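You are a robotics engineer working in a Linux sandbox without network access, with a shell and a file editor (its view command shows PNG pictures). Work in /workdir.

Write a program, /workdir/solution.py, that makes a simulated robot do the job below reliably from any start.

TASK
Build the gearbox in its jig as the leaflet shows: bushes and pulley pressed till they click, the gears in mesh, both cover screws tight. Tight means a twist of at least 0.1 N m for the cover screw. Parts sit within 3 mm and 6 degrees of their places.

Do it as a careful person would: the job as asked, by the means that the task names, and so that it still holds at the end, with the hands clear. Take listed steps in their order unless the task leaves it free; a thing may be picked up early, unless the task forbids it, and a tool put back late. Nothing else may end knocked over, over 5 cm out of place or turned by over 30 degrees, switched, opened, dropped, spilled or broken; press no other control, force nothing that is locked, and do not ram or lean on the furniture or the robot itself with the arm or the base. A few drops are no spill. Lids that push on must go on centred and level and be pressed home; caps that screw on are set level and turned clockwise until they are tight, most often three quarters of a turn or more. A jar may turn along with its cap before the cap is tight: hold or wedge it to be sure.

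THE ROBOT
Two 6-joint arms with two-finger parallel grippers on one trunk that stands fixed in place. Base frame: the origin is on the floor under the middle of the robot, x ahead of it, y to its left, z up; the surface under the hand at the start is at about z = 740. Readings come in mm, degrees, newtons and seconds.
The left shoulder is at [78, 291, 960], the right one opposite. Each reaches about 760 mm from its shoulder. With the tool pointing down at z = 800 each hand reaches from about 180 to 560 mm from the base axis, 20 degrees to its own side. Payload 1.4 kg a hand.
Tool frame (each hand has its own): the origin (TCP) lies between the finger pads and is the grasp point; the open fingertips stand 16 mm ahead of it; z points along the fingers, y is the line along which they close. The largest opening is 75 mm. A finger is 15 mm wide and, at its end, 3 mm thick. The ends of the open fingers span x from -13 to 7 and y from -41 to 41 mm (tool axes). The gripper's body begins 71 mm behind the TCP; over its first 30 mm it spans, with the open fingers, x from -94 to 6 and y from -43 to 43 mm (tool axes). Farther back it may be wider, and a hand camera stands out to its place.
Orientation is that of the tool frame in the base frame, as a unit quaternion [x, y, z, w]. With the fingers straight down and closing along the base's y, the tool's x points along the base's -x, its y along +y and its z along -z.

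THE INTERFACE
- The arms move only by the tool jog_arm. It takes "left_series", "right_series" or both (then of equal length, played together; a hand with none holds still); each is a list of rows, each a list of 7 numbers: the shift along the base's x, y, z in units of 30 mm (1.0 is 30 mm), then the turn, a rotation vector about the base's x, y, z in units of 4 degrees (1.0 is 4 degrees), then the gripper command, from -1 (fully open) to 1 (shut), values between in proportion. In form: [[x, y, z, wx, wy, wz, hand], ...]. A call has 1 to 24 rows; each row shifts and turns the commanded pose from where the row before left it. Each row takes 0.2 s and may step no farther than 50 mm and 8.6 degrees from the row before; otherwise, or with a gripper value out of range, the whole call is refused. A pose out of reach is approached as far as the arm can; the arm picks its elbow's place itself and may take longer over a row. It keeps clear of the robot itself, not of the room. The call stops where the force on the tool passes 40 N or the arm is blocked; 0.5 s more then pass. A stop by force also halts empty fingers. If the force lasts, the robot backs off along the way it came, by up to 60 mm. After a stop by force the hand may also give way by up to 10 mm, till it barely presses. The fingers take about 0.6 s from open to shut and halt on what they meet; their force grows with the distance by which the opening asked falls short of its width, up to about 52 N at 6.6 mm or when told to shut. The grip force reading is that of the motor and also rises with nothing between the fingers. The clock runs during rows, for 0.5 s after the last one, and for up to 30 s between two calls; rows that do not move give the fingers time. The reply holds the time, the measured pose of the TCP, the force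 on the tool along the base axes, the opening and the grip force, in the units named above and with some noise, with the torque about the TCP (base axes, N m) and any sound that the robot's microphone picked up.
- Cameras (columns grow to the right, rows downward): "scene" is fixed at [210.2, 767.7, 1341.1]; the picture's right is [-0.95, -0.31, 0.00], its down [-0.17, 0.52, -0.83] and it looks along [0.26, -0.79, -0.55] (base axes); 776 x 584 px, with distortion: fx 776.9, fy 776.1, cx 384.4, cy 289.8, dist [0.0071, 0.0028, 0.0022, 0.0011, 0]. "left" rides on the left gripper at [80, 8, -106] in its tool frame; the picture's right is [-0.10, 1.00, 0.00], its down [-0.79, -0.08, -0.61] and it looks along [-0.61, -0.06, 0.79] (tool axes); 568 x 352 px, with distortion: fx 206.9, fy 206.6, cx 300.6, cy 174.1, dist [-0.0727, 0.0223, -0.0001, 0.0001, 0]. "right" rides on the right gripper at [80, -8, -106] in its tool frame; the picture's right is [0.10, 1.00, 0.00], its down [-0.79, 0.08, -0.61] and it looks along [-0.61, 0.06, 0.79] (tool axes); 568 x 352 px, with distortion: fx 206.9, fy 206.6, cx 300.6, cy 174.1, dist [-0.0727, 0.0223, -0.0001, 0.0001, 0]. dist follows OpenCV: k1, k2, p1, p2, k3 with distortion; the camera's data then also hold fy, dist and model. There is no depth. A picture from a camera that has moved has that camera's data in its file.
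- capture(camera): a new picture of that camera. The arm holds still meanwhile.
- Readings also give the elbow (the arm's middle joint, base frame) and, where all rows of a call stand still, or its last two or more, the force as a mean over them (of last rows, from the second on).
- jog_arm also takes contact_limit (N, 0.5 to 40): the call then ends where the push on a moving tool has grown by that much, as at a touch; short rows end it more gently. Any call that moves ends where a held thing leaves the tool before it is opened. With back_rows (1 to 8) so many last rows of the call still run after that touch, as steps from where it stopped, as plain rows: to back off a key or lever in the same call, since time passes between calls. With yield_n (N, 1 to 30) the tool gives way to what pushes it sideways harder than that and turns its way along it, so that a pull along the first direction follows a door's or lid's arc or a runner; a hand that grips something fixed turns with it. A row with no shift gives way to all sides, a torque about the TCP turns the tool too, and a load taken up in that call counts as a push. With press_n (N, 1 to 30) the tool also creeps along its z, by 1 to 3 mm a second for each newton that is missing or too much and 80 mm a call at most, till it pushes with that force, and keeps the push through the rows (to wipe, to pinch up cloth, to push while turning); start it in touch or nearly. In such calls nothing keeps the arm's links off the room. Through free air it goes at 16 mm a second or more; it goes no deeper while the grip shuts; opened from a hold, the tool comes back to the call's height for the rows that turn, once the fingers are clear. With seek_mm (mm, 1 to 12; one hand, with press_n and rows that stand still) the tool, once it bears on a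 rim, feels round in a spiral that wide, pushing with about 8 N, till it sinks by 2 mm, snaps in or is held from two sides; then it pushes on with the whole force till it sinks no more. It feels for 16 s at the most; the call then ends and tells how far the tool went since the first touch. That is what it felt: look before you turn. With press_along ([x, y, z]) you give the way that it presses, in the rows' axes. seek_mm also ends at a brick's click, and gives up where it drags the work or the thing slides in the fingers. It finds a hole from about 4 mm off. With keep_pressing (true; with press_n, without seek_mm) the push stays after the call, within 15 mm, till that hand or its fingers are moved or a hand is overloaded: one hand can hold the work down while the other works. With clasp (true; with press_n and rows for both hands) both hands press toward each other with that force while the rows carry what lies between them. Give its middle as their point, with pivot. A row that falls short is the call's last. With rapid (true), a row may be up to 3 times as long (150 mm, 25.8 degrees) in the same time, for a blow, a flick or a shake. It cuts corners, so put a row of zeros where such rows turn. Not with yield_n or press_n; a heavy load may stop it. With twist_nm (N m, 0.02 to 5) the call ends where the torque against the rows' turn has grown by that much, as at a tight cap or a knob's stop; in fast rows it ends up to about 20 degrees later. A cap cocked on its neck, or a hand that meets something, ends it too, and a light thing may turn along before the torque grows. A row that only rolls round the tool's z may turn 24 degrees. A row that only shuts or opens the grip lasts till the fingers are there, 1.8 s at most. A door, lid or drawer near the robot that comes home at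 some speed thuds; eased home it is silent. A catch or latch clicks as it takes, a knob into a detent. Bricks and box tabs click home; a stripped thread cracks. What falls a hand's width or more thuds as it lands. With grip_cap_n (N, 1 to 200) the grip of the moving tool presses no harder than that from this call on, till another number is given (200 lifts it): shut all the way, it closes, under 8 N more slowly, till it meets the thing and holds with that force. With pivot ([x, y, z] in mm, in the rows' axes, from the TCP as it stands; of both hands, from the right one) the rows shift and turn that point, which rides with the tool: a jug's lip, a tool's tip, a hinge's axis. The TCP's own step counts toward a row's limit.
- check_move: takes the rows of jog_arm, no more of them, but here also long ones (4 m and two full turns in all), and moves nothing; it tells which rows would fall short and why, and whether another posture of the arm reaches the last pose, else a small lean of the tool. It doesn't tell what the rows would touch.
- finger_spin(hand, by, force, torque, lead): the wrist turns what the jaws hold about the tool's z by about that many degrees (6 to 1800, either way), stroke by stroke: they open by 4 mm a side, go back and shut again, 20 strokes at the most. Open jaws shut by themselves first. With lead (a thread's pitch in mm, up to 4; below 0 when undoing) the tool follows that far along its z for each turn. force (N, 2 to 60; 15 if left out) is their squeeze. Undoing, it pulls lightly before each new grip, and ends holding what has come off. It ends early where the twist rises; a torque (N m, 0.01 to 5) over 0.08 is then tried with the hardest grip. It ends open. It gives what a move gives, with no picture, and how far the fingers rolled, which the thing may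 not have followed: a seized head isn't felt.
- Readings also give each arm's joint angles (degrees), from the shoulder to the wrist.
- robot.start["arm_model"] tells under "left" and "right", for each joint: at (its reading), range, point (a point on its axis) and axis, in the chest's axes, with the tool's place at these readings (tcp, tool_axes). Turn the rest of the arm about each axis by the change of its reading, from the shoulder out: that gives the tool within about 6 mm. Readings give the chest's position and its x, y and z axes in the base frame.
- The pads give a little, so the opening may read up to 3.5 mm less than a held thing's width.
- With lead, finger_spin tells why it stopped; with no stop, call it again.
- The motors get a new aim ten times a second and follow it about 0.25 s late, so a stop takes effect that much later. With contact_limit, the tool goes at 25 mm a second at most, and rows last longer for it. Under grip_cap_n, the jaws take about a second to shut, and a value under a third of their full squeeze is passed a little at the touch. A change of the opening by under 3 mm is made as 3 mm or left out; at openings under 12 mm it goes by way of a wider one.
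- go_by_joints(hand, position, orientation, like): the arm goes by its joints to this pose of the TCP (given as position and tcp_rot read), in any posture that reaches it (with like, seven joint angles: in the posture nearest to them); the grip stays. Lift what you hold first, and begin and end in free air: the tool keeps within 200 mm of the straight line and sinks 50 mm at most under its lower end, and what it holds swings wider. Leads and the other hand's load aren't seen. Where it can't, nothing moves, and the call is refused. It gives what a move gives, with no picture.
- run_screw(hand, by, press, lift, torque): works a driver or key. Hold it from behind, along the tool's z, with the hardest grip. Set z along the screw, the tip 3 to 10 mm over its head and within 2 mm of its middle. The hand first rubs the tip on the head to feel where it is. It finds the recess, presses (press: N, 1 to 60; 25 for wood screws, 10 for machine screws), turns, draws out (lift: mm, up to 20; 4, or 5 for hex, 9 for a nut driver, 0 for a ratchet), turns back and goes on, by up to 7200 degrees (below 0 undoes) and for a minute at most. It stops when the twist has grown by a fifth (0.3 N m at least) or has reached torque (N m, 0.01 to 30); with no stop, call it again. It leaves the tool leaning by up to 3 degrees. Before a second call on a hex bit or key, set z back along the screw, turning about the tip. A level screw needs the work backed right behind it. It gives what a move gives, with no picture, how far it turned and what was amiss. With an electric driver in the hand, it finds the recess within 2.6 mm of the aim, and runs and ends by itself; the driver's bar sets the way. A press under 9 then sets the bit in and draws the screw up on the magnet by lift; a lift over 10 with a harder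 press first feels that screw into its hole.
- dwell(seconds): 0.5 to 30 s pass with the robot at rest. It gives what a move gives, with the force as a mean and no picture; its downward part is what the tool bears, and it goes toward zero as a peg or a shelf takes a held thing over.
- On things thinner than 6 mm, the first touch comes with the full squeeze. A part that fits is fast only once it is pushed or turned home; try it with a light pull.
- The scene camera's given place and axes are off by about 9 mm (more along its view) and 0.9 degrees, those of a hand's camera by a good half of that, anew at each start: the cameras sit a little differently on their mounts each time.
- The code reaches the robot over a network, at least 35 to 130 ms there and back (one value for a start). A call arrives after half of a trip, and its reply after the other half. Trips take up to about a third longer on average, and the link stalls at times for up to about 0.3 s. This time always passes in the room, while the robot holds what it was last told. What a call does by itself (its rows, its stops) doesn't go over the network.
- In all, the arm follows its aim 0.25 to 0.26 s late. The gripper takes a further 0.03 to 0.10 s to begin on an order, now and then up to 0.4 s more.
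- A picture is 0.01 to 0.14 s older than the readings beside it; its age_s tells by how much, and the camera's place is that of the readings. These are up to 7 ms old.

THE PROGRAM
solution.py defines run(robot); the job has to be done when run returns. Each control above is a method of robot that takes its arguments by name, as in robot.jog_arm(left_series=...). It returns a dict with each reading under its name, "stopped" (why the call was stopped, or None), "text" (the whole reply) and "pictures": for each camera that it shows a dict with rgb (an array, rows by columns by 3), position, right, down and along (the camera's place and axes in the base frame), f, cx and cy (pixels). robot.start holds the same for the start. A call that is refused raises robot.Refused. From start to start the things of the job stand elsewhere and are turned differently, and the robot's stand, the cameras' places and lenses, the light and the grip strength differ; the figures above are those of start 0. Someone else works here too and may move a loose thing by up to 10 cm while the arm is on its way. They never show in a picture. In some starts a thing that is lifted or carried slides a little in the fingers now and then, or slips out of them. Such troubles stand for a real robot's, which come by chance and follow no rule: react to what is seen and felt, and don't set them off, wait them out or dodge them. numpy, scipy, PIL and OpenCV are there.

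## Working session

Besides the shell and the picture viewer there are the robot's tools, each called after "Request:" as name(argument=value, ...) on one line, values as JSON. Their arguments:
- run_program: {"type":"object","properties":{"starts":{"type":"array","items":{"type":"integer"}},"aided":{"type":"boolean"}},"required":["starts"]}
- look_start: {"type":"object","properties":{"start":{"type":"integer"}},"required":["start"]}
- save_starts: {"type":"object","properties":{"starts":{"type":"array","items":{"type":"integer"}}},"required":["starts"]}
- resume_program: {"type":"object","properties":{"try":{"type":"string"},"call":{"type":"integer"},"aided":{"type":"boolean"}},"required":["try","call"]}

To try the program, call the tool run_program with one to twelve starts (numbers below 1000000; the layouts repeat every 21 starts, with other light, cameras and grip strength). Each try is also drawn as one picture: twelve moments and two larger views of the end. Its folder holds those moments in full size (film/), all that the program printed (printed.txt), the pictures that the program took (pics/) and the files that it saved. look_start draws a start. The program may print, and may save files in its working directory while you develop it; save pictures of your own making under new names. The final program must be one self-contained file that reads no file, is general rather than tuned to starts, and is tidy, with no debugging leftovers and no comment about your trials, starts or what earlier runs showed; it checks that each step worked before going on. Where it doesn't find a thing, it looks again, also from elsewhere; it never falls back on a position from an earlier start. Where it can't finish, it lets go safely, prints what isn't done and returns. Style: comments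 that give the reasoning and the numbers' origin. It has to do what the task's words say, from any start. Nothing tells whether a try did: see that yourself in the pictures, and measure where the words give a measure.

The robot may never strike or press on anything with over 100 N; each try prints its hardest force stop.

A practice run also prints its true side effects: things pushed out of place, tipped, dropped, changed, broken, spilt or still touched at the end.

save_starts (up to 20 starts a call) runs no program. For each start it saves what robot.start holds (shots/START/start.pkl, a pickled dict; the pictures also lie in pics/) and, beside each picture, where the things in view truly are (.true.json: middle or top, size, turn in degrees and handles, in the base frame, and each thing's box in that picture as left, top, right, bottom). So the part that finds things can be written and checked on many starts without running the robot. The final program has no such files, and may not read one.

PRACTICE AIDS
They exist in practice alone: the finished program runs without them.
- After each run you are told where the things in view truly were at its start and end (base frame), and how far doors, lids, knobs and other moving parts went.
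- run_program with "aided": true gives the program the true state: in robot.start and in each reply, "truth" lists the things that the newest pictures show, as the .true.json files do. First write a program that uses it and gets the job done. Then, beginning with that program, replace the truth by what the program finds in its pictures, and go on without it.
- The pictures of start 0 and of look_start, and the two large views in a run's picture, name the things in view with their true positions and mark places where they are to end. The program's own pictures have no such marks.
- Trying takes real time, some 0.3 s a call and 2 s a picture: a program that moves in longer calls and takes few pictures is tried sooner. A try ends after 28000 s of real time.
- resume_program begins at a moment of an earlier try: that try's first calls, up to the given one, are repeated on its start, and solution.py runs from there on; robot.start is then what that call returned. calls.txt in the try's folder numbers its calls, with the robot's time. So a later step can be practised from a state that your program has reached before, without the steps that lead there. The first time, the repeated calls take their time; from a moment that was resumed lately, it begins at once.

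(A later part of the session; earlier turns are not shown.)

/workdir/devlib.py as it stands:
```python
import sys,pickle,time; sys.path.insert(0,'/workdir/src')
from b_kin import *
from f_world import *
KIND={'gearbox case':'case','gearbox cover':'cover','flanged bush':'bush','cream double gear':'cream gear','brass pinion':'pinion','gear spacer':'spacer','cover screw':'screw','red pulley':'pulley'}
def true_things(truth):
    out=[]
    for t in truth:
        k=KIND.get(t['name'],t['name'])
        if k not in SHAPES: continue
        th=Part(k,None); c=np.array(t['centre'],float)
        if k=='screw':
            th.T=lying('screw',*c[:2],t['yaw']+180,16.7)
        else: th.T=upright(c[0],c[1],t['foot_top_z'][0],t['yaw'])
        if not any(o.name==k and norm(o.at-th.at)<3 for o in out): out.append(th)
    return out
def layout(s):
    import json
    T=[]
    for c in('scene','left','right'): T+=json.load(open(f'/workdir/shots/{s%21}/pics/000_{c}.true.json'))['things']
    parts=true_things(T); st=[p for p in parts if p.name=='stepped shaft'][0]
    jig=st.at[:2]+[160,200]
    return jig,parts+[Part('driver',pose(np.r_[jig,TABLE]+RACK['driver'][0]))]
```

```bash
cd /workdir && (OMP_NUM_THREADS=1 timeout 100 python3 dry.py 5 6 real | cut -c1-150) && python3 build.py final && cp solution.py final_040.py && rm -rf src_bak_040 && cp -r src src_bak_040 && wc -l solution.py && python3 -c "import solution" && grep -nE "tell|truth|open\(|print\(" solution.py; awk 'length>150' solution.py | wc -l; diff final_036.py solution.py | grep '^>' | cut -c1-170 | head -150
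```

```text
5 L5 OK |EARLY|pul r30|cas r25~^|bus l25~|bus r25|bus l25|ste l35^|sho r25~|bla r20^|cre r25~^|pin r30|spa r25|blu l35|cov l30^^|scr r-30!2.8^~|[l25/1
final 2344 lines
2343 solution.py
1046:        though, the robot has changed its command, and the whole miss tells by how much."""
2063:                print(f"Trying again: {trouble}.")
2322:                print(f"While clearing away: {trouble}.")
2335:            print("The gearbox is built.")
2337:            print(f"Gave up: {trouble}. Not done:", ", ".join(step.name for step in LEAFLET if step not in self.built))
0
> def joints_for(side, T, make_up=0.0):
>     stretched arm gets a negative spare, as does one beyond a joint's stop or too near the trunk.
>     A `make_up` (see Calibration) costs as much reach."""
>     reach = UPPER_ARM + FOREARM - np.abs(make_up * np.cos(swing))
>     return joints, np.minimum(spare, np.minimum(reach - np.hypot(a, b), off_trunk(T)) / 1.5)
> def lying(name, x, y, yaw, along=0.0, floor=TABLE):
>     """The pose of a screw or a bush on its side, passing over x, y at `along` mm from its foot.
>     A bush lies level on its flange; a screw rests on tip and head, so it rises by 5 degrees."""
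>     height, slope = (2.2, 85) if name == "screw" else (7.05, 90)
>     return pose((x, y, floor + height) - along * circle(np.radians(yaw)), turn((0, 0, yaw)) @ turn((0, slope, 0)))
>     @property
>     def fallen(self):
>         return self.name == "bush" and lean(self.T) > 45
> 
>     @property
>     def oblong(self):
>         return self.name in ("case", "cover", "screw") or self.fallen
> 
>     @property
>     def make_up(self):
>         """The mm by which the arm reaches further ahead than it reads, making up for the offset of its wrist's pitch."""
>         return 3.9 * self.values[0, 3] + 1
> 
>     def shortfall(self, joints):
>         """The elbow adds the make-up as if reach went in step with it. Toward full stretch it doesn't,
>         and the tool falls short by the term of second order."""
>         swing, shoulder, bend = np.radians(joints[:3]) - (0, 0, FOREARM_BEND)
>         outward = np.sin(shoulder + bend / 2) * circle(swing) + np.cos(shoulder + bend / 2) * UP
>         extra = abs(self.make_up * outward[0])
>         return outward * np.clip(extra ** 2 * np.cos(bend) / (UPPER_ARM * np.sin(bend) ** 2 + 3), 0, 0.8 * extra)
> 
>         joints = joints + np.sum(self.values[:3] * self.bends(joints, play), 0)
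>         return self.base @ shifted(forward(self.side, joints)[0], -self.shortfall(joints))
>         T = inverse(self.base) @ T
>         joints, spare = joints_for(self.side, T, self.make_up)
>         for _ in range(6 if joints[2] < 55 else 1):
>             joints = joints_for(self.side, shifted(T, self.shortfall(joints)))[0]
>         joints, base = joints + np.sum(self.values[:3] * bends, 0), self.base
>         T, points, axes = forward(self.side, joints)
>         T, points, axes = base @ shifted(T, -self.shortfall(joints)), apply(base, points), axes @ base[:3, :3].T
>             joints, spare = joints_for(arm.side, inverse(arm.calibration.base) @ T, arm.calibration.make_up)
>     def trials(self, name, patch, floor):
>             return [lying(name, *middle, way, 19) for way in (yaw, yaw + 180)]
>         poses = [upright(*middle, floor, yaw)]
>         if floor > TABLE:
>             poses.append(upright(*middle, floor - 5))       # in one of the case's holes, but not yet pressed
>         if name == "bush" and (self.missing or floor > TABLE):
>             poses += [lying(name, *middle, way, 7.5, floor) for way in range(0, 360, 30)]
>         return poses
>     def search(self, name, chart, masks, floor=TABLE):
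>         patches = [patch for patch in chart.patches(chart.shares(masks, floor - TABLE + height, materials), thinnest)
>             middle = np.r_[patch.mean(0), floor + height]
>             parts = [Part(name, T) for T in self.trials(name, patch, floor)]
> FLAT_PITCHES = (-60, -55, 65, 70, 75)       # for an arm that would otherwise fall short with the cover or the driver
>         self.pitch = np.degrees(np.arctan2(T[0, 2], -T[2, 2]))
>     slant = lambda pitch: ((pitch - 15) / 35) ** 2 + 4 * (pitch in FLAT_PITCHES)
>     pitches = [*PITCHES, *FLAT_PITCHES * (name in ("cover", "driver"))]
>                   for pitch in pitches for x in range(-60, 61, 15)
>                   for height, extra in ((HOLDS[name][1], 0), (14, 1), (10, 0.5))[:1 + (pitch > 45) + 2 * (pitch in FLAT_PITCHES)]]
>     for pitch, (aside, high, slack) in itertools.product(pitches, variants):
>             over = lambda along, above, yaw: inverse(lying(name, 0, 0, 0, along)) @ tool_over((0, 0, TABLE + above), yaw, pitch)
> @functools.cache
> def fallen_grips(makeshift):
>     """The ways to hold a bush that lies on its side. To stand it up the hand swings through a quarter turn, and only from
>     a pitch of -40 to one of 50 does it clear the bench. The makeshift ones fetch it to where there is room for that."""
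>     if not makeshift:
>         return [Grip(tool_over((-4, 0, 3), 0, pitch), 14.1, 1.0) for pitch in (48, 50, 52)]
>     over = lambda yaw, skew, aside, pitch: (inverse(lying("bush", 0, 0, 0, 7 if yaw % 180 else 9.7))
>                                             @ upright(0, 0, TABLE, yaw + skew) @ tool_over((aside, 0, 3), 0, pitch))
>     choices = itertools.product((0, 90, 180, 270), (0, -25, 25), (0, -4, 4), range(-20, 41, 10), (5, 2.5))
>     return [Grip(over(yaw, 0, aside, pitch), 14.1, ((pitch - 15) / 35) ** 2 + abs(aside) / 2 + abs(skew) / 12 + (5 - slack) / 2,
>                  slack + abs(skew) / 16, over(yaw, skew, aside, pitch)) for yaw, skew, aside, pitch, slack in choices]
> 
> 
>     joints, spare = joints_for(arm.side, inverse(arm.calibration.base) @ both, arm.calibration.make_up)
>     def grips(self, makeshift=False):
>         return fallen_grips(makeshift) if self.part.fallen else grips(self.part.name, makeshift)
> 
>             if self.part.name == "bush" and not taking and T[2, 3] > TABLE + 10:
>                 # A flatter hand can't see into the case and lets the bush tip over; a steeper one presses it poorly.
>                 least += 1.1 * max(grip.pitch - 40, 0) + 0.5 * max(25 - grip.pitch, 0)
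>         choices = [self.stops(arm, grip, T) for arm in self.cell.arms.values() for grip in self.grips(makeshift)]
>         for arm, grip in itertools.product(self.cell.arms.values(), self.grips()) if ways is None else ways:
>         lies = name == "screw" or self.part.fallen
>             for yaw in range(0, 360, 30) if lies else range(0, 180, 15) if self.part.oblong else [0]:
>                 T = lying(name, *spot[:2], yaw, 0.6 * self.part.high[2]) if lies else upright(*spot, yaw)
>         if doubt and lean(seen) > 45:
>             # From afar the head of a lying part is easily taken for its foot.
>             part.T = upright(*part.centre, 180) @ shifted(seen, -part.centre)
>                 raise Failed(f"the {part.name} lies the other way round")
>         # A lying part mirrors the bench, and so shows less of its outline than the others.
>         there = share > MATCH - 0.12 * (lean(before) > 45)
>         self.look(arm)
>         if norm(arm.at - target()[:3, 3]) > 3.5:
>         if not driver or part.name in RACK or part.name == "screw" or part.fallen:
>         for _ in range(5):
>             # A bush that has fallen over is first stood up on the bench.
>             aim = next(Planner(self, Part(part.name, goal)).rests(), goal) if part.fallen else goal
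>             pick, place, final = Planner(self, part).first_leg(aim, rise)
>             if final and aim is goal:
>             # A bush that has missed its hole may now be anywhere in the case.
>             raise Lost(part, "did not click") if part.name == "bush" else Failed(f"the {part.name} did not click")
>     def find_in_case(self, part):
>         """A bush that is lost over the case sits in its hole, or else stands or lies on the floor beside it."""
>         inside, floor = np.array([26, 58]), self.jig[2] + 18
>         if part.at[2] < TABLE + 10 or (np.abs(part.at - self.jig)[:2] > inside + 20).any():
>             return False
>         target, others = np.r_[part.at[:2], floor], [other for other in self.parts if other is not part and other.name != "case"]
>         self.parts.remove(part)
>         try:
>             views = [view for view in (self.peer(target, 130, 85, bearing) for bearing in (0, 70, -70)) if view]
>             masks = {view: view.open_to(others + view.hands) for view in views}
>             found = views and self.search(part.name, Chart(self.jig[:2] - inside, self.jig[:2] + inside), masks, floor)
>         finally:
>             self.parts.append(part)
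>         if found:
>             part.T = found[0].T
>         return bool(found)
> 
>     def find_near(self, part):
>         """Look for a lost part where it may have come to rest above the bench."""
>         return self.find_in_rack(part) if part.name in RACK else part.name == "bush" and self.find_in_case(part)
> 
>                 if isinstance(trouble, Lost) and not self.find_near(trouble.part):
>     def find_stuck(self, part, sightings, expected, highest):
>         """Look for a part up to `highest` mm above the pose `expected`. A screw may also stand in the cover beside its hole."""
>         found = []
>         for higher in np.arange(0, highest, 1.5):
>             part.T = shifted(expected, higher * UP)
>             seek_thing(part, sightings, disc(9 * (part.name == "screw")))
>             found.append((fit_thing(part, sightings, spread_of(shift=(0.6, 0.6, 2), turns=(1, 1, 0.3), lever=part.at - part.centre)), part.at))
>         share, at = max(found, key=lambda pair: pair[0])
>         part.T = pose(at, expected[:3, :3]) if share > MATCH else expected
>         return share > MATCH
> 
>         sightings, outward = [], heading(expected[:3, 3] - BASES[arm.side])
>                 sightings.append((view, self.scene(view)))
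>         if not self.find_stuck(part, sightings, expected, highest):
>         if norm(part.at - expected[:3, 3]) > 2:
>             raise Failed(f"the {part.name} stands {norm(part.at - expected[:3, 3]):.0f} mm off its place")
>         part.T = expected
>         # Of like parts, one that is in the case already goes first, and one that has given trouble goes last.
>         part = min(self.loose(step.name), key=lambda part: (part.at[2] < TABLE + 10) * (
>             norm(part.at - step.goal(self.jig)[:3, 3]) + 150 * len(part.attempts)))
>                    and (np.abs(part.at - step.goal(self.jig)[:3, 3]) < (3, 3, THREAD + 2)).all()]
```

Request:
run_program(starts=[200,201,202,203,204,205,206,207,208,209,210,211])

```text
start 200: the program ran to its end; ended at 1502 s after 910 calls; force stops 0; side effects: none; picture: runs/040_start200/film.png
truly, at the start (base frame, mm): gearbox case middle [367.0, 170.0, 753.0], turned -91.0 degrees; stepped shaft middle [380.0, -210.0, 774.0], turned -90.0 degrees; short shaft middle [415.0, -210.0, 767.0], turned -90.0 degrees; black shaft middle [450.0, -210.0, 777.0], turned -90.0 degrees; brass pinion middle [449.0, -107.0, 753.0], turned -174.0 degrees; cream double gear middle [390.0, -37.0, 753.0], turned 24.0 degrees; gear spacer middle [583.0, 92.0, 744.0], turned 108.0 degrees; blue gear middle [385.0, -273.0, 748.0], turned 70.0 degrees; gearbox cover middle [550.0, 223.0, 751.0], turned -5.0 degrees; flanged bush middle [340.0, -129.0, 747.0], turned -47.0 degrees; flanged bush middle [656.0, 56.0, 747.0], turned -168.0 degrees; flanged bush middle [547.0, -141.0, 747.0], turned -107.0 degrees; cover screw middle [661.0, -28.0, 744.0], turned -54.0 degrees; cover screw middle [535.0, -272.0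, 744.0], turned 157.0 degrees; red pulley middle [652.0, 135.0, 747.0], turned 4.0 degrees; long socket screw middle [384.0, -322.0, 806.0], turned -90.0 degrees
truly, at the end (base frame, mm): gearbox case middle [540.0, -10.0, 763.0], turned -90.0 degrees; short shaft middle [540.0, -10.0, 775.0], turned -71.0 degrees; black shaft middle [540.0, -42.0, 785.0], turned -70.0 degrees; brass pinion middle [540.0, 22.0, 779.0], turned -153.0 degrees; cream double gear middle [540.0, -10.0, 779.0], turned 57.0 degrees; blue gear middle [540.0, -42.0, 784.0], turned 150.0 degrees; gearbox cover middle [540.0, -10.0, 787.0], turned -90.0 degrees; flanged bush middle [540.0, 22.0, 759.0], turned -153.0 degrees; cover screw middle [540.0, 55.0, 786.0], turned 8.0 degrees; cover screw middle [540.0, -75.0, 786.0], turned 36.0 degrees; red pulley middle [540.0, 22.0, 808.0], turned -7.0 degrees; long socket screw middle [384.0, -322.0, 806.0], turned -90.0 degrees; long socket screw middle [416.0, -322.0, 806.0], turned -90.0 degrees; guide column middle [385.0, -390.0, 794.0], turned -90.0 degrees; blue hex key middle [476.0, -322.0, 797.0], turned -90.0 degrees; guide column middle [430.0, -390.0, 794.0], turned -90.0 degrees
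Trying again: the blue gear is no longer where it was.
The gearbox is built.

start 201: the program ran to its end; ended at 1311 s after 851 calls; force stops 0; side effects: none; picture: runs/040_start201/film.png
truly, at the start (base frame, mm): gearbox case middle [406.0, 268.0, 753.0], turned -93.0 degrees; stepped shaft middle [380.0, -160.0, 774.0], turned -90.0 degrees; short shaft middle [415.0, -160.0, 767.0], turned -90.0 degrees; black shaft middle [450.0, -160.0, 777.0], turned -90.0 degrees; brass pinion middle [616.0, 278.0, 753.0], turned -14.0 degrees; cream double gear middle [635.0, -9.0, 753.0], turned 122.0 degrees; gear spacer middle [455.0, 123.0, 744.0], turned -111.0 degrees; blue gear middle [454.0, 10.0, 748.0], turned -154.0 degrees; gearbox cover middle [493.0, 251.0, 751.0], turned -89.0 degrees; flanged bush middle [468.0, -68.0, 747.0], turned 86.0 degrees; flanged bush middle [640.0, 183.0, 747.0], turned -135.0 degrees; flanged bush middle [351.0, -26.0, 747.0], turned 166.0 degrees; cover screw middle [426.0, -100.0, 744.0], turned -167.0 degrees; cover screw middle [349.0, -108.0, 744.0], turned -169.0 degrees; red pulley middle [333.0, 160.0, 747.0], turned 121.0 degrees; long socket screw middle [384.0, -272.0, 806.0], turned -90.0 degrees
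truly, at the end (base frame, mm): gearbox case middle [540.0, 40.0, 763.0], turned -90.0 degrees; short shaft middle [540.0, 40.0, 775.0], turned -69.0 degrees; black shaft middle [540.0, 8.0, 785.0], turned -80.0 degrees; brass pinion middle [540.0, 72.0, 779.0], turned -47.0 degrees; cream double gear middle [541.0, 40.0, 779.0], turned 98.0 degrees; blue gear middle [541.0, 8.0, 784.0], turned -152.0 degrees; gearbox cover middle [541.0, 40.0, 787.0], turned -90.0 degrees; flanged bush middle [540.0, 72.0, 759.0], turned -138.0 degrees; cover screw middle [540.0, 105.0, 786.0], turned 43.0 degrees; cover screw middle [540.0, -25.0, 786.0], turned 38.0 degrees; red pulley middle [541.0, 72.0, 808.0], turned 138.0 degrees; guide column middle [385.0, -340.0, 794.0], turned -90.0 degrees; long socket screw middle [384.0, -272.0, 806.0], turned -90.0 degrees; long socket screw middle [416.0, -272.0, 806.0], turned -90.0 degrees; guide column middle [430.0, -340.0, 794.0], turned -90.0 degrees; blue hex key middle [476.0, -272.0, 797.0], turned -90.0 degrees
The gearbox is built.

start 202: the program ran to its end; ended at 1352 s after 868 calls; force stops 0; side effects: none; picture: runs/040_start202/film.png
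truly, at the start (base frame, mm): gearbox case middle [385.0, 130.0, 753.0], turned -90.0 degrees; stepped shaft middle [380.0, -260.0, 774.0], turned -90.0 degrees; short shaft middle [415.0, -260.0, 767.0], turned -90.0 degrees; black shaft middle [450.0, -260.0, 777.0], turned -90.0 degrees; brass pinion middle [633.0, -308.0, 753.0], turned 45.0 degrees; cream double gear middle [420.0, 0.0, 753.0], turned -45.0 degrees; gear spacer middle [338.0, -145.0, 744.0], turned 88.0 degrees; blue gear middle [410.0, -129.0, 748.0], turned -55.0 degrees; gearbox cover middle [508.0, 148.0, 751.0], turned -2.0 degrees; flanged bush middle [355.0, 16.0, 747.0], turned -114.0 degrees; flanged bush middle [320.0, 102.0, 747.0], turned 115.0 degrees; flanged bush middle [627.0, -23.0, 747.0], turned -132.0 degrees; cover screw middle [590.0, -263.0, 744.0], turned 84.0 degrees; cover screw middle [316.0, -239.0, 744.0], turned -90.0 degrees; red pulley middle [628.0, 61.0, 747.0], turned 154.0 degrees; long socket screw middle [384.0, -372.0, 806.0], turned -90.0 degrees
truly, at the end (base frame, mm): gearbox case middle [540.0, -60.0, 763.0], turned -90.0 degrees; short shaft middle [540.0, -60.0, 775.0], turned -68.0 degrees; black shaft middle [540.0, -92.0, 785.0], turned -67.0 degrees; brass pinion middle [539.0, -28.0, 779.0], turned 49.0 degrees; cream double gear middle [540.0, -60.0, 779.0], turned -72.0 degrees; blue gear middle [540.0, -92.0, 784.0], turned -61.0 degrees; gearbox cover middle [539.0, -60.0, 787.0], turned -90.0 degrees; flanged bush middle [540.0, -28.0, 759.0], turned -153.0 degrees; cover screw middle [540.0, 5.0, 786.0], turned 35.0 degrees; cover screw middle [540.0, -125.0, 786.0], turned -46.0 degrees; red pulley middle [539.0, -28.0, 808.0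], turned 144.0 degrees; long socket screw middle [384.0, -372.0, 806.0], turned -90.0 degrees; long socket screw middle [416.0, -372.0, 806.0], turned -90.0 degrees; blue hex key middle [476.0, -372.0, 797.0], turned -90.0 degrees; guide column middle [385.0, -440.0, 794.0], turned -90.0 degrees; guide column middle [430.0, -440.0, 794.0], turned -90.0 degrees
Trying again: the cream gear is no longer where it was.
The gearbox is built.

start 203: the program ran to its end; ended at 171 s after 82 calls; force stops 0; side effects: none; picture: runs/040_start203/film.png
truly, at the start (base frame, mm): gearbox case middle [370.0, 74.0, 753.0], turned 80.0 degrees; stepped shaft middle [380.0, -310.0, 774.0], turned -90.0 degrees; short shaft middle [415.0, -310.0, 767.0], turned -90.0 degrees; black shaft middle [450.0, -310.0, 777.0], turned -90.0 degrees; brass pinion middle [427.0, -254.0, 753.0], turned -144.0 degrees; cream double gear middle [419.0, -176.0, 753.0], turned -93.0 degrees; gear spacer middle [327.0, -199.0, 744.0], turned 27.0 degrees; blue gear middle [536.0, -251.0, 748.0], turned 173.0 degrees; gearbox cover middle [518.0, 92.0, 751.0], turned -79.0 degrees; flanged bush middle [417.0, -123.0, 747.0], turned -80.0 degrees; flanged bush middle [567.0, -387.0, 747.0], turned 136.0 degrees; flanged bush middle [340.0, -238.0, 747.0], turned 95.0 degrees; cover screw middle [449.0, -32.0, 744.0], turned 43.0 degrees; cover screw middle [605.0, -95.0, 744.0], turned -156.0 degrees; red pulley middle [603.0, 120.0, 747.0], turned -17.0 degrees; long socket screw middle [384.0, -422.0, 806.0], turned -90.0 degrees
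truly, at the end (base frame, mm): gearbox case middle [370.0, 74.0, 753.0], turned 80.0 degrees; stepped shaft middle [380.0, -310.0, 774.0], turned -90.0 degrees; short shaft middle [415.0, -310.0, 767.0], turned -90.0 degrees; black shaft middle [450.0, -310.0, 777.0], turned -90.0 degrees; brass pinion middle [427.0, -254.0, 753.0], turned -144.0 degrees; cream double gear middle [419.0, -176.0, 753.0], turned -93.0 degrees; gear spacer middle [327.0, -199.0, 744.0], turned 27.0 degrees; blue gear middle [536.0, -251.0, 748.0], turned 173.0 degrees; gearbox cover middle [518.0, 92.0, 751.0], turned -79.0 degrees; flanged bush middle [417.0, -123.0, 747.0], turned -80.0 degrees; flanged bush middle [567.0, -387.0, 747.0], turned 136.0 degrees; flanged bush middle [340.0, -238.0, 747.0], turned 95.0 degrees; cover screw middle [449.0, -32.0, 744.0], turned 43.0 degrees; cover screw middle [426.0, 169.0, 744.0], turned -51.0 degrees; red pulley middle [603.0, 120.0, 747.0], turned -17.0 degrees; long socket screw middle [384.0, -422.0, 806.0], turned -90.0 degrees
Trying again: no hand can take the screw.
Trying again: no hand can take the screw.
Trying again: no hand can take the screw.
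Trying again: no hand can take the screw.
Trying again: no hand can take the screw.
Trying again: no hand can take the screw.
Trying again: no hand can take the screw.
Gave up: no hand can take the screw. Not done: case, bush, bush, bush, stepped shaft, short shaft, black shaft, cream gear, pinion, spacer, blue gear, cover, screw, screw, pulley

start 204: the program ran to its end; ended at 1535 s after 969 calls; force stops 0; side effects: none; picture: runs/040_start204/film.png
truly, at the start (base frame, mm): gearbox case middle [394.0, 191.0, 753.0], turned -25.0 degrees; stepped shaft middle [380.0, -160.0, 774.0], turned -90.0 degrees; short shaft middle [415.0, -160.0, 767.0], turned -90.0 degrees; black shaft middle [450.0, -160.0, 777.0], turned -90.0 degrees; brass pinion middle [480.0, -114.0, 753.0], turned 69.0 degrees; cream double gear middle [538.0, 190.0, 753.0], turned 41.0 degrees; gear spacer middle [371.0, -18.0, 744.0], turned 110.0 degrees; blue gear middle [532.0, -236.0, 748.0], turned 73.0 degrees; gearbox cover middle [507.0, 293.0, 751.0], turned 178.0 degrees; flanged bush middle [617.0, 234.0, 747.0], turned 49.0 degrees; flanged bush middle [424.0, 7.0, 747.0], turned -169.0 degrees; flanged bush middle [423.0, -84.0, 747.0], turned 116.0 degrees; cover screw middle [583.0, -172.0, 744.0], turned 173.0 degrees; cover screw middle [610.0, -238.0, 744.0], turned 175.0 degrees; red pulley middle [638.0, 88.0, 747.0], turned -29.0 degrees; guide column middle [385.0, -340.0, 794.0], turned -90.0 degrees
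truly, at the end (base frame, mm): gearbox case middle [540.0, 40.0, 763.0], turned -90.0 degrees; short shaft middle [540.0, 41.0, 775.0], turned -69.0 degrees; black shaft middle [540.0, 9.0, 785.0], turned -88.0 degrees; brass pinion middle [540.0, 73.0, 779.0], turned 83.0 degrees; cream double gear middle [540.0, 41.0, 779.0], turned 43.0 degrees; blue gear middle [540.0, 9.0, 784.0], turned 169.0 degrees; gearbox cover middle [540.0, 41.0, 787.0], turned 90.0 degrees; flanged bush middle [540.0, 72.0, 759.0], turned -153.0 degrees; cover screw middle [540.0, -25.0, 786.0], turned 63.0 degrees; cover screw middle [540.0, 105.0, 786.0], turned -77.0 degrees; red pulley middle [540.0, 73.0, 808.0], turned -33.0 degrees; guide column middle [385.0, -340.0, 794.0], turned -90.0 degrees; long socket screw middle [384.0, -272.0, 806.0], turned -90.0 degrees; long socket screw middle [416.0, -272.0, 806.0], turned -90.0 degrees; guide column middle [430.0, -340.0, 794.0], turned -90.0 degrees; blue hex key middle [476.0, -272.0, 797.0], turned -90.0 degrees
Trying again: the screw lies the other way round.
Trying again: the screw stands 5 mm off its place.
The gearbox is built.

start 205: the program ran to its end; ended at 1886 s after 1157 calls; force stops 0; side effects: gearbox screw a on the floor; picture: runs/040_start205/film.png
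truly, at the start (base frame, mm): gearbox case middle [429.0, 146.0, 753.0], turned -93.0 degrees; stepped shaft middle [430.0, -260.0, 774.0], turned -90.0 degrees; short shaft middle [465.0, -260.0, 767.0], turned -90.0 degrees; black shaft middle [500.0, -260.0, 777.0], turned -90.0 degrees; brass pinion middle [479.0, -91.0, 753.0], turned 139.0 degrees; cream double gear middle [460.0, 18.0, 753.0], turned 153.0 degrees; gear spacer middle [461.0, -326.0, 744.0], turned -29.0 degrees; blue gear middle [488.0, -178.0, 748.0], turned 45.0 degrees; gearbox cover middle [537.0, 167.0, 751.0], turned -88.0 degrees; flanged bush middle [703.0, -64.0, 747.0], turned -115.0 degrees; flanged bush middle [544.0, -310.0, 747.0], turned -32.0 degrees; flanged bush middle [424.0, -42.0, 747.0], turned 48.0 degrees; cover screw middle [356.0, -132.0, 742.0], turned 165.0 degrees; cover screw middle [656.0, 19.0, 744.0], turned -39.0 degrees; red pulley middle [689.0, 157.0, 747.0], turned 72.0 degrees; long socket screw middle [434.0, -372.0, 806.0], turned -90.0 degrees
truly, at the end (base frame, mm): gearbox case middle [590.0, -60.0, 763.0], turned -90.0 degrees; stepped shaft middle [591.0, -28.0, 782.0], turned -59.0 degrees; short shaft middle [590.0, -60.0, 775.0], turned -71.0 degrees; black shaft middle [590.0, -93.0, 785.0], turned -68.0 degrees; brass pinion middle [591.0, -29.0, 779.0], turned 128.0 degrees; cream double gear middle [590.0, -61.0, 779.0], turned 109.0 degrees; blue gear middle [590.0, -93.0, 784.0], turned 36.0 degrees; gearbox cover middle [591.0, -61.0, 787.0], turned -90.0 degrees; flanged bush middle [590.0, -28.0, 759.0], turned -98.0 degrees; cover screw middle [590.0, 5.0, 786.0], turned -84.0 degrees; red pulley middle [689.0, 157.0, 747.0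], turned 72.0 degrees; long socket screw middle [434.0, -372.0, 806.0], turned -90.0 degrees; long socket screw middle [466.0, -372.0, 806.0], turned -90.0 degrees; guide column middle [435.0, -440.0, 794.0], turned -90.0 degrees; blue hex key middle [526.0, -372.0, 797.0], turned -90.0 degrees; guide column middle [480.0, -440.0, 794.0], turned -90.0 degrees
Trying again: the bush is no longer where it was.
Trying again: the cover slipped out of the fingers.
Trying again: the screw lies the other way round.
Trying again: the screw slipped out of the fingers.
Trying again: not to be found: screw.
Trying again: not to be found: screw.
Trying again: not to be found: screw.
Trying again: not to be found: screw.
Trying again: not to be found: screw.
Gave up: not to be found: screw. Not done: screw, pulley

start 206: the program ran to its end; ended at 1315 s after 815 calls; force stops 0; side effects: none; picture: runs/040_start206/film.png
truly, at the start (base frame, mm): gearbox case middle [314.0, 151.0, 753.0], turned -90.0 degrees; stepped shaft middle [330.0, -260.0, 774.0], turned -90.0 degrees; short shaft middle [365.0, -260.0, 767.0], turned -90.0 degrees; black shaft middle [400.0, -260.0, 777.0], turned -90.0 degrees; brass pinion middle [342.0, -75.0, 753.0], turned 143.0 degrees; cream double gear middle [333.0, -164.0, 753.0], turned -133.0 degrees; gear spacer middle [408.0, -171.0, 744.0], turned 63.0 degrees; blue gear middle [577.0, -47.0, 748.0], turned -101.0 degrees; gearbox cover middle [408.0, 142.0, 751.0], turned -86.0 degrees; flanged bush middle [494.0, 123.0, 747.0], turned -28.0 degrees; flanged bush middle [400.0, -299.0, 747.0], turned -127.0 degrees; flanged bush middle [371.0, -337.0, 747.0], turned -92.0 degrees; cover screw middle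 [470.0, -223.0, 744.0], turned 165.0 degrees; cover screw middle [547.0, -308.0, 744.0], turned 38.0 degrees; red pulley middle [617.0, 157.0, 747.0], turned 8.0 degrees; long socket screw middle [334.0, -372.0, 806.0], turned -90.0 degrees
truly, at the end (base frame, mm): gearbox case middle [490.0, -60.0, 763.0], turned -90.0 degrees; short shaft middle [490.0, -60.0, 775.0], turned -61.0 degrees; black shaft middle [490.0, -92.0, 785.0], turned -66.0 degrees; brass pinion middle [490.0, -28.0, 779.0], turned 108.0 degrees; cream double gear middle [490.0, -60.0, 779.0], turned -170.0 degrees; blue gear middle [490.0, -92.0, 784.0], turned -105.0 degrees; gearbox cover middle [490.0, -60.0, 787.0], turned -91.0 degrees; flanged bush middle [490.0, -28.0, 759.0], turned -48.0 degrees; cover screw middle [490.0, 5.0, 786.0], turned -49.0 degrees; cover screw middle [490.0, -125.0, 786.0], turned 142.0 degrees; red pulley middle [490.0, -28.0, 808.0], turned -22.0 degrees; long socket screw middle [334.0, -372.0, 806.0], turned -90.0 degrees; blue hex key middle [426.0, -372.0, 797.0], turned -90.0 degrees; long socket screw middle [366.0, -372.0, 806.0], turned -90.0 degrees; guide column middle [335.0, -440.0, 794.0], turned -90.0 degrees; guide column middle [380.0, -440.0, 794.0], turned -90.0 degrees
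The gearbox is built.

start 207: the program ran to its end; ended at 1545 s after 1018 calls; force stops 0; side effects: none; picture: runs/040_start207/film.png
truly, at the start (base frame, mm): gearbox case middle [426.0, 138.0, 753.0], turned 105.0 degrees; stepped shaft middle [430.0, -260.0, 774.0], turned -90.0 degrees; short shaft middle [465.0, -260.0, 767.0], turned -90.0 degrees; black shaft middle [500.0, -260.0, 777.0], turned -90.0 degrees; brass pinion middle [509.0, -57.0, 753.0], turned 90.0 degrees; cream double gear middle [378.0, -19.0, 753.0], turned 87.0 degrees; gear spacer middle [484.0, -191.0, 744.0], turned -31.0 degrees; blue gear middle [662.0, -313.0, 748.0], turned 73.0 degrees; gearbox cover middle [575.0, 134.0, 751.0], turned 86.0 degrees; flanged bush middle [384.0, -323.0, 747.0], turned 81.0 degrees; flanged bush middle [441.0, -154.0, 747.0], turned 75.0 degrees; flanged bush middle [449.0, -210.0, 747.0], turned 141.0 degrees; cover screw middle [490.0, -301.0, 744.0], turned 156.0 degrees; cover screw middle [442.0, 23.0, 744.0], turned -3.0 degrees; red pulley middle [447.0, -24.0, 747.0], turned 85.0 degrees; long socket screw middle [434.0, -372.0, 806.0], turned -90.0 degrees
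truly, at the end (base frame, mm): gearbox case middle [590.0, -60.0, 763.0], turned 90.0 degrees; stepped shaft middle [590.0, -28.0, 782.0], turned -74.0 degrees; short shaft middle [590.0, -60.0, 775.0], turned -71.0 degrees; black shaft middle [590.0, -92.0, 785.0], turned -84.0 degrees; brass pinion middle [590.0, -28.0, 779.0], turned 60.0 degrees; cream double gear middle [590.0, -60.0, 779.0], turned 41.0 degrees; blue gear middle [590.0, -92.0, 784.0], turned 97.0 degrees; gearbox cover middle [590.0, -59.0, 787.0], turned 90.0 degrees; flanged bush middle [590.0, -92.0, 759.0], turned 101.0 degrees; cover screw middle [590.0, -125.0, 786.0], turned -34.0 degrees; cover screw middle [590.0, 5.0, 786.0], turned 33.0 degrees; red pulley middle [590.0, -28.0, 808.0], turned 76.0 degrees; long socket screw middle [434.0, -372.0, 806.0], turned -90.0 degrees; long socket screw middle [466.0, -372.0, 806.0], turned -90.0 degrees; guide column middle [435.0, -440.0, 794.0], turned -90.0 degrees; blue hex key middle [526.0, -372.0, 797.0], turned -90.0 degrees
The gearbox is built.

start 208: the program ran to its end; ended at 1250 s after 745 calls; force stops 0; side effects: none; picture: runs/040_start208/film.png
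truly, at the start (base frame, mm): gearbox case middle [374.0, 175.0, 753.0], turned -87.0 degrees; stepped shaft middle [330.0, -160.0, 774.0], turned -90.0 degrees; short shaft middle [365.0, -160.0, 767.0], turned -90.0 degrees; black shaft middle [400.0, -160.0, 777.0], turned -90.0 degrees; brass pinion middle [485.0, -100.0, 753.0], turned 114.0 degrees; cream double gear middle [371.0, 53.0, 753.0], turned 27.0 degrees; gear spacer middle [535.0, -71.0, 744.0], turned 139.0 degrees; blue gear middle [350.0, -29.0, 748.0], turned 30.0 degrees; gearbox cover middle [504.0, 253.0, 751.0], turned -14.0 degrees; flanged bush middle [622.0, 68.0, 747.0], turned 36.0 degrees; flanged bush middle [418.0, -67.0, 747.0], turned -73.0 degrees; flanged bush middle [334.0, -97.0, 747.0], turned -148.0 degrees; cover screw middle [283.0, -62.0, 744.0], turned 130.0 degrees; cover screw middle [418.0, -108.0, 744.0], turned -116.0 degrees; red pulley middle [605.0, -19.0, 747.0], turned -160.0 degrees; long socket screw middle [334.0, -272.0, 806.0], turned -90.0 degrees
truly, at the end (base frame, mm): gearbox case middle [490.0, 40.0, 763.0], turned -90.0 degrees; stepped shaft middle [490.0, 72.0, 782.0], turned -58.0 degrees; short shaft middle [490.0, 40.0, 775.0], turned -62.0 degrees; black shaft middle [490.0, 8.0, 785.0], turned -79.0 degrees; brass pinion middle [490.0, 72.0, 779.0], turned 139.0 degrees; cream double gear middle [490.0, 40.0, 779.0], turned -2.0 degrees; blue gear middle [490.0, 8.0, 784.0], turned 42.0 degrees; gearbox cover middle [490.0, 39.0, 787.0], turned -91.0 degrees; flanged bush middle [490.0, 72.0, 759.0], turned 44.0 degrees; cover screw middle [490.0, -25.0, 786.0], turned 11.0 degrees; cover screw middle [490.0, 105.0, 786.0], turned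 45.0 degrees; red pulley middle [490.0, 72.0, 808.0], turned -137.0 degrees; guide column middle [335.0, -340.0, 794.0], turned -90.0 degrees; long socket screw middle [334.0, -272.0, 806.0], turned -90.0 degrees; blue hex key middle [426.0, -272.0, 797.0], turned -90.0 degrees; guide column middle [380.0, -340.0, 794.0], turned -90.0 degrees
The gearbox is built.

start 209: the program ran to its end; ended at 1901 s after 1208 calls; force stops 0; side effects: none; picture: runs/040_start209/film.png
truly, at the start (base frame, mm): gearbox case middle [468.0, 135.0, 753.0], turned -78.0 degrees; stepped shaft middle [430.0, -210.0, 774.0], turned -90.0 degrees; short shaft middle [465.0, -210.0, 767.0], turned -90.0 degrees; black shaft middle [500.0, -210.0, 777.0], turned -90.0 degrees; brass pinion middle [409.0, 249.0, 753.0], turned -142.0 degrees; cream double gear middle [491.0, -93.0, 753.0], turned 145.0 degrees; gear spacer middle [387.0, -251.0, 744.0], turned -147.0 degrees; blue gear middle [687.0, -79.0, 748.0], turned 161.0 degrees; gearbox cover middle [607.0, 197.0, 751.0], turned 120.0 degrees; flanged bush middle [384.0, -111.0, 747.0], turned -15.0 degrees; flanged bush middle [436.0, -263.0, 747.0], turned 154.0 degrees; flanged bush middle [704.0, -142.0, 747.0], turned -5.0 degrees; cover screw middle [441.0, -156.0, 744.0], turned 109.0 degrees; cover screw middle [660.0, -299.0, 744.0], turned 148.0 degrees; red pulley middle [558.0, -144.0, 747.0], turned 3.0 degrees; long socket screw middle [434.0, -322.0, 806.0], turned -90.0 degrees
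truly, at the end (base frame, mm): gearbox case middle [590.0, -10.0, 763.0], turned -90.0 degrees; stepped shaft middle [590.0, 22.0, 782.0], turned -71.0 degrees; short shaft middle [590.0, -10.0, 775.0], turned -71.0 degrees; black shaft middle [590.0, -42.0, 785.0], turned -70.0 degrees; brass pinion middle [590.0, 22.0, 779.0], turned -152.0 degrees; cream double gear middle [590.0, -10.0, 779.0], turned 175.0 degrees; blue gear middle [590.0, -42.0, 784.0], turned 165.0 degrees; gearbox cover middle [590.0, -9.0, 787.0], turned 90.0 degrees; flanged bush middle [590.0, -42.0, 759.0], turned -108.0 degrees; cover screw middle [590.0, 55.0, 786.0], turned -137.0 degrees; cover screw middle [590.0, -75.0, 786.0], turned -68.0 degrees; red pulley middle [590.0, 22.0, 808.0], turned 41.0 degrees; long socket screw middle [434.0, -322.0, 806.0], turned -90.0 degrees; guide column middle [435.0, -390.0, 794.0], turned -90.0 degrees; long socket screw middle [466.0, -322.0, 806.0], turned -90.0 degrees; guide column middle [480.0, -390.0, 794.0], turned -90.0 degrees
The gearbox is built.

start 210: the program ran to its end; ended at 1490 s after 931 calls; force stops 0; side effects: none; picture: runs/040_start210/film.png
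truly, at the start (base frame, mm): gearbox case middle [391.0, 157.0, 753.0], turned -94.0 degrees; stepped shaft middle [380.0, -160.0, 774.0], turned -90.0 degrees; short shaft middle [415.0, -160.0, 767.0], turned -90.0 degrees; black shaft middle [450.0, -160.0, 777.0], turned -90.0 degrees; brass pinion middle [394.0, -211.0, 753.0], turned 7.0 degrees; cream double gear middle [415.0, 25.0, 753.0], turned 174.0 degrees; gear spacer middle [403.0, -34.0, 744.0], turned 98.0 degrees; blue gear middle [612.0, -216.0, 748.0], turned -130.0 degrees; gearbox cover middle [556.0, 287.0, 751.0], turned 40.0 degrees; flanged bush middle [338.0, -68.0, 747.0], turned -143.0 degrees; flanged bush middle [347.0, 279.0, 747.0], turned 52.0 degrees; flanged bush middle [534.0, -105.0, 747.0], turned -109.0 degrees; cover screw middle [457.0, 132.0, 744.0], turned 156.0 degrees; cover screw middle [626.0, 36.0, 744.0], turned -154.0 degrees; red pulley middle [584.0, 177.0, 747.0], turned 82.0 degrees; slide table middle [376.0, -490.0, 761.0], turned -90.0 degrees
truly, at the end (base frame, mm): gearbox case middle [540.0, 40.0, 763.0], turned -90.0 degrees; short shaft middle [540.0, 40.0, 775.0], turned -84.0 degrees; black shaft middle [540.0, 8.0, 785.0], turned -81.0 degrees; brass pinion middle [540.0, 72.0, 779.0], turned 37.0 degrees; cream double gear middle [540.0, 40.0, 779.0], turned -178.0 degrees; blue gear middle [540.0, 8.0, 784.0], turned -102.0 degrees; gearbox cover middle [540.0, 40.0, 787.0], turned -91.0 degrees; flanged bush middle [540.0, 72.0, 759.0], turned -77.0 degrees; cover screw middle [540.0, 105.0, 786.0], turned -164.0 degrees; cover screw middle [540.0, -25.0, 786.0], turned -61.0 degrees; red pulley middle [540.0, 72.0, 808.0], turned 64.0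 degrees; guide column middle [385.0, -340.0, 794.0], turned -90.0 degrees; long socket screw middle [384.0, -272.0, 806.0], turned -90.0 degrees; long socket screw middle [416.0, -272.0, 806.0], turned -90.0 degrees; guide column middle [430.0, -340.0, 794.0], turned -90.0 degrees; blue hex key middle [476.0, -272.0, 797.0], turned -90.0 degrees
Trying again: the screw is not between the fingers.
The gearbox is built.

start 211: the program ran to its end; ended at 1556 s after 993 calls; force stops 0; side effects: none; picture: runs/040_start211/film.png
truly, at the start (base frame, mm): gearbox case middle [411.0, 159.0, 753.0], turned -96.0 degrees; stepped shaft middle [430.0, -210.0, 774.0], turned -90.0 degrees; short shaft middle [465.0, -210.0, 767.0], turned -90.0 degrees; black shaft middle [500.0, -210.0, 777.0], turned -90.0 degrees; brass pinion middle [670.0, -70.0, 753.0], turned 168.0 degrees; cream double gear middle [424.0, -41.0, 753.0], turned -55.0 degrees; gear spacer middle [473.0, 79.0, 744.0], turned -139.0 degrees; blue gear middle [633.0, -266.0, 748.0], turned 18.0 degrees; gearbox cover middle [567.0, 183.0, 751.0], turned -102.0 degrees; flanged bush middle [377.0, -278.0, 747.0], turned -42.0 degrees; flanged bush middle [504.0, -57.0, 747.0], turned 131.0 degrees; flanged bush middle [481.0, 39.0, 747.0], turned -95.0 degrees; cover screw middle [537.0, -131.0, 744.0], turned 106.0 degrees; cover screw middle [526.0, 18.0, 744.0], turned -129.0 degrees; red pulley middle [655.0, 160.0, 747.0], turned -33.0 degrees; long socket screw middle [434.0, -322.0, 806.0], turned -90.0 degrees
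truly, at the end (base frame, mm): gearbox case middle [590.0, -10.0, 763.0], turned -90.0 degrees; short shaft middle [590.0, -9.0, 775.0], turned -67.0 degrees; black shaft middle [590.0, -42.0, 785.0], turned -70.0 degrees; brass pinion middle [590.0, 22.0, 779.0], turned 162.0 degrees; cream double gear middle [590.0, -9.0, 779.0], turned -95.0 degrees; blue gear middle [590.0, -42.0, 784.0], turned 55.0 degrees; gearbox cover middle [590.0, -10.0, 787.0], turned 89.0 degrees; flanged bush middle [590.0, 22.0, 759.0], turned -100.0 degrees; cover screw middle [590.0, -75.0, 786.0], turned -84.0 degrees; cover screw middle [590.0, 55.0, 786.0], turned -60.0 degrees; red pulley middle [590.0, 22.0, 808.0], turned -45.0 degrees; long socket screw middle [434.0, -322.0, 806.0], turned -90.0 degrees; guide column middle [435.0, -390.0, 794.0], turned -90.0 degrees; long socket screw middle [466.0, -322.0, 806.0], turned -90.0 degrees; guide column middle [480.0, -390.0, 794.0], turned -90.0 degrees; blue hex key middle [526.0, -322.0, 797.0], turned -90.0 degrees
The gearbox is built.
```

```bash
cd /workdir; ls runs/040_start203 runs/040_start203/pics | head -70; cat runs/040_start203/calls.txt | tail -45
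```

```text
runs/040_start203:
calls.txt
film
film.png
pics
printed.txt
solution.py

runs/040_start203/pics:
000_left.json
000_left.png
000_right.json
000_right.png
000_scene.json
000_scene.png
004_right.json
004_right.png
006_right.json
006_right.png
009_right.json
009_right.png
011_right.json
011_right.png
014_right.json
014_right.png
016_right.json
016_right.png
019_right.json
019_right.png
021_right.json
021_right.png
025_left.json
025_left.png
028_left.json
028_left.png
030_left.json
030_left.png
033_left.json
033_left.png
035_left.json
035_left.png
038_left.json
038_left.png
040_left.json
040_left.png
042_left.json
042_left.png
045_left.json
045_left.png
048_left.json
048_left.png
051_left.json
051_left.png
056_right.json
056_right.png
059_right.json
059_right.png
061_right.json
061_right.png
064_right.json
064_right.png
067_right.json
067_right.png
069_right.json
069_right.png
071_right.json
071_right.png
076_right.json
076_right.png
078_right.json
38 66.6 s capture
39 72.0 s jog_arm
40 72.1 s capture
41 77.7 s jog_arm
42 79.0 s jog_arm
43 81.9 s jog_arm
44 82.1 s capture
45 84.7 s jog_arm
46 84.8 s capture
47 88.3 s jog_arm
48 88.4 s capture
49 91.1 s jog_arm
50 91.2 s capture
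51 120.3 s jog_arm
52 120.4 s capture
53 122.3 s jog_arm
54 122.4 s capture
55 124.2 s jog_arm
56 124.4 s capture
57 125.8 s jog_arm
58 126.8 s jog_arm
59 127.8 s jog_arm
60 127.9 s capture
61 130.3 s jog_arm
62 130.4 s capture
63 132.4 s jog_arm
64 132.6 s capture
65 136.5 s jog_arm
66 136.7 s capture
67 138.4 s jog_arm
68 138.6 s capture
69 139.9 s jog_arm
70 141.6 s jog_arm
71 143.4 s jog_arm
72 145.8 s capture
73 147.6 s jog_arm
74 150.3 s capture
75 152.9 s capture
76 155.5 s capture
77 158.3 s capture
78 161.2 s capture
79 164.2 s capture
80 164.3 s capture
81 169.9 s jog_arm
82 170.8 s jog_arm
```

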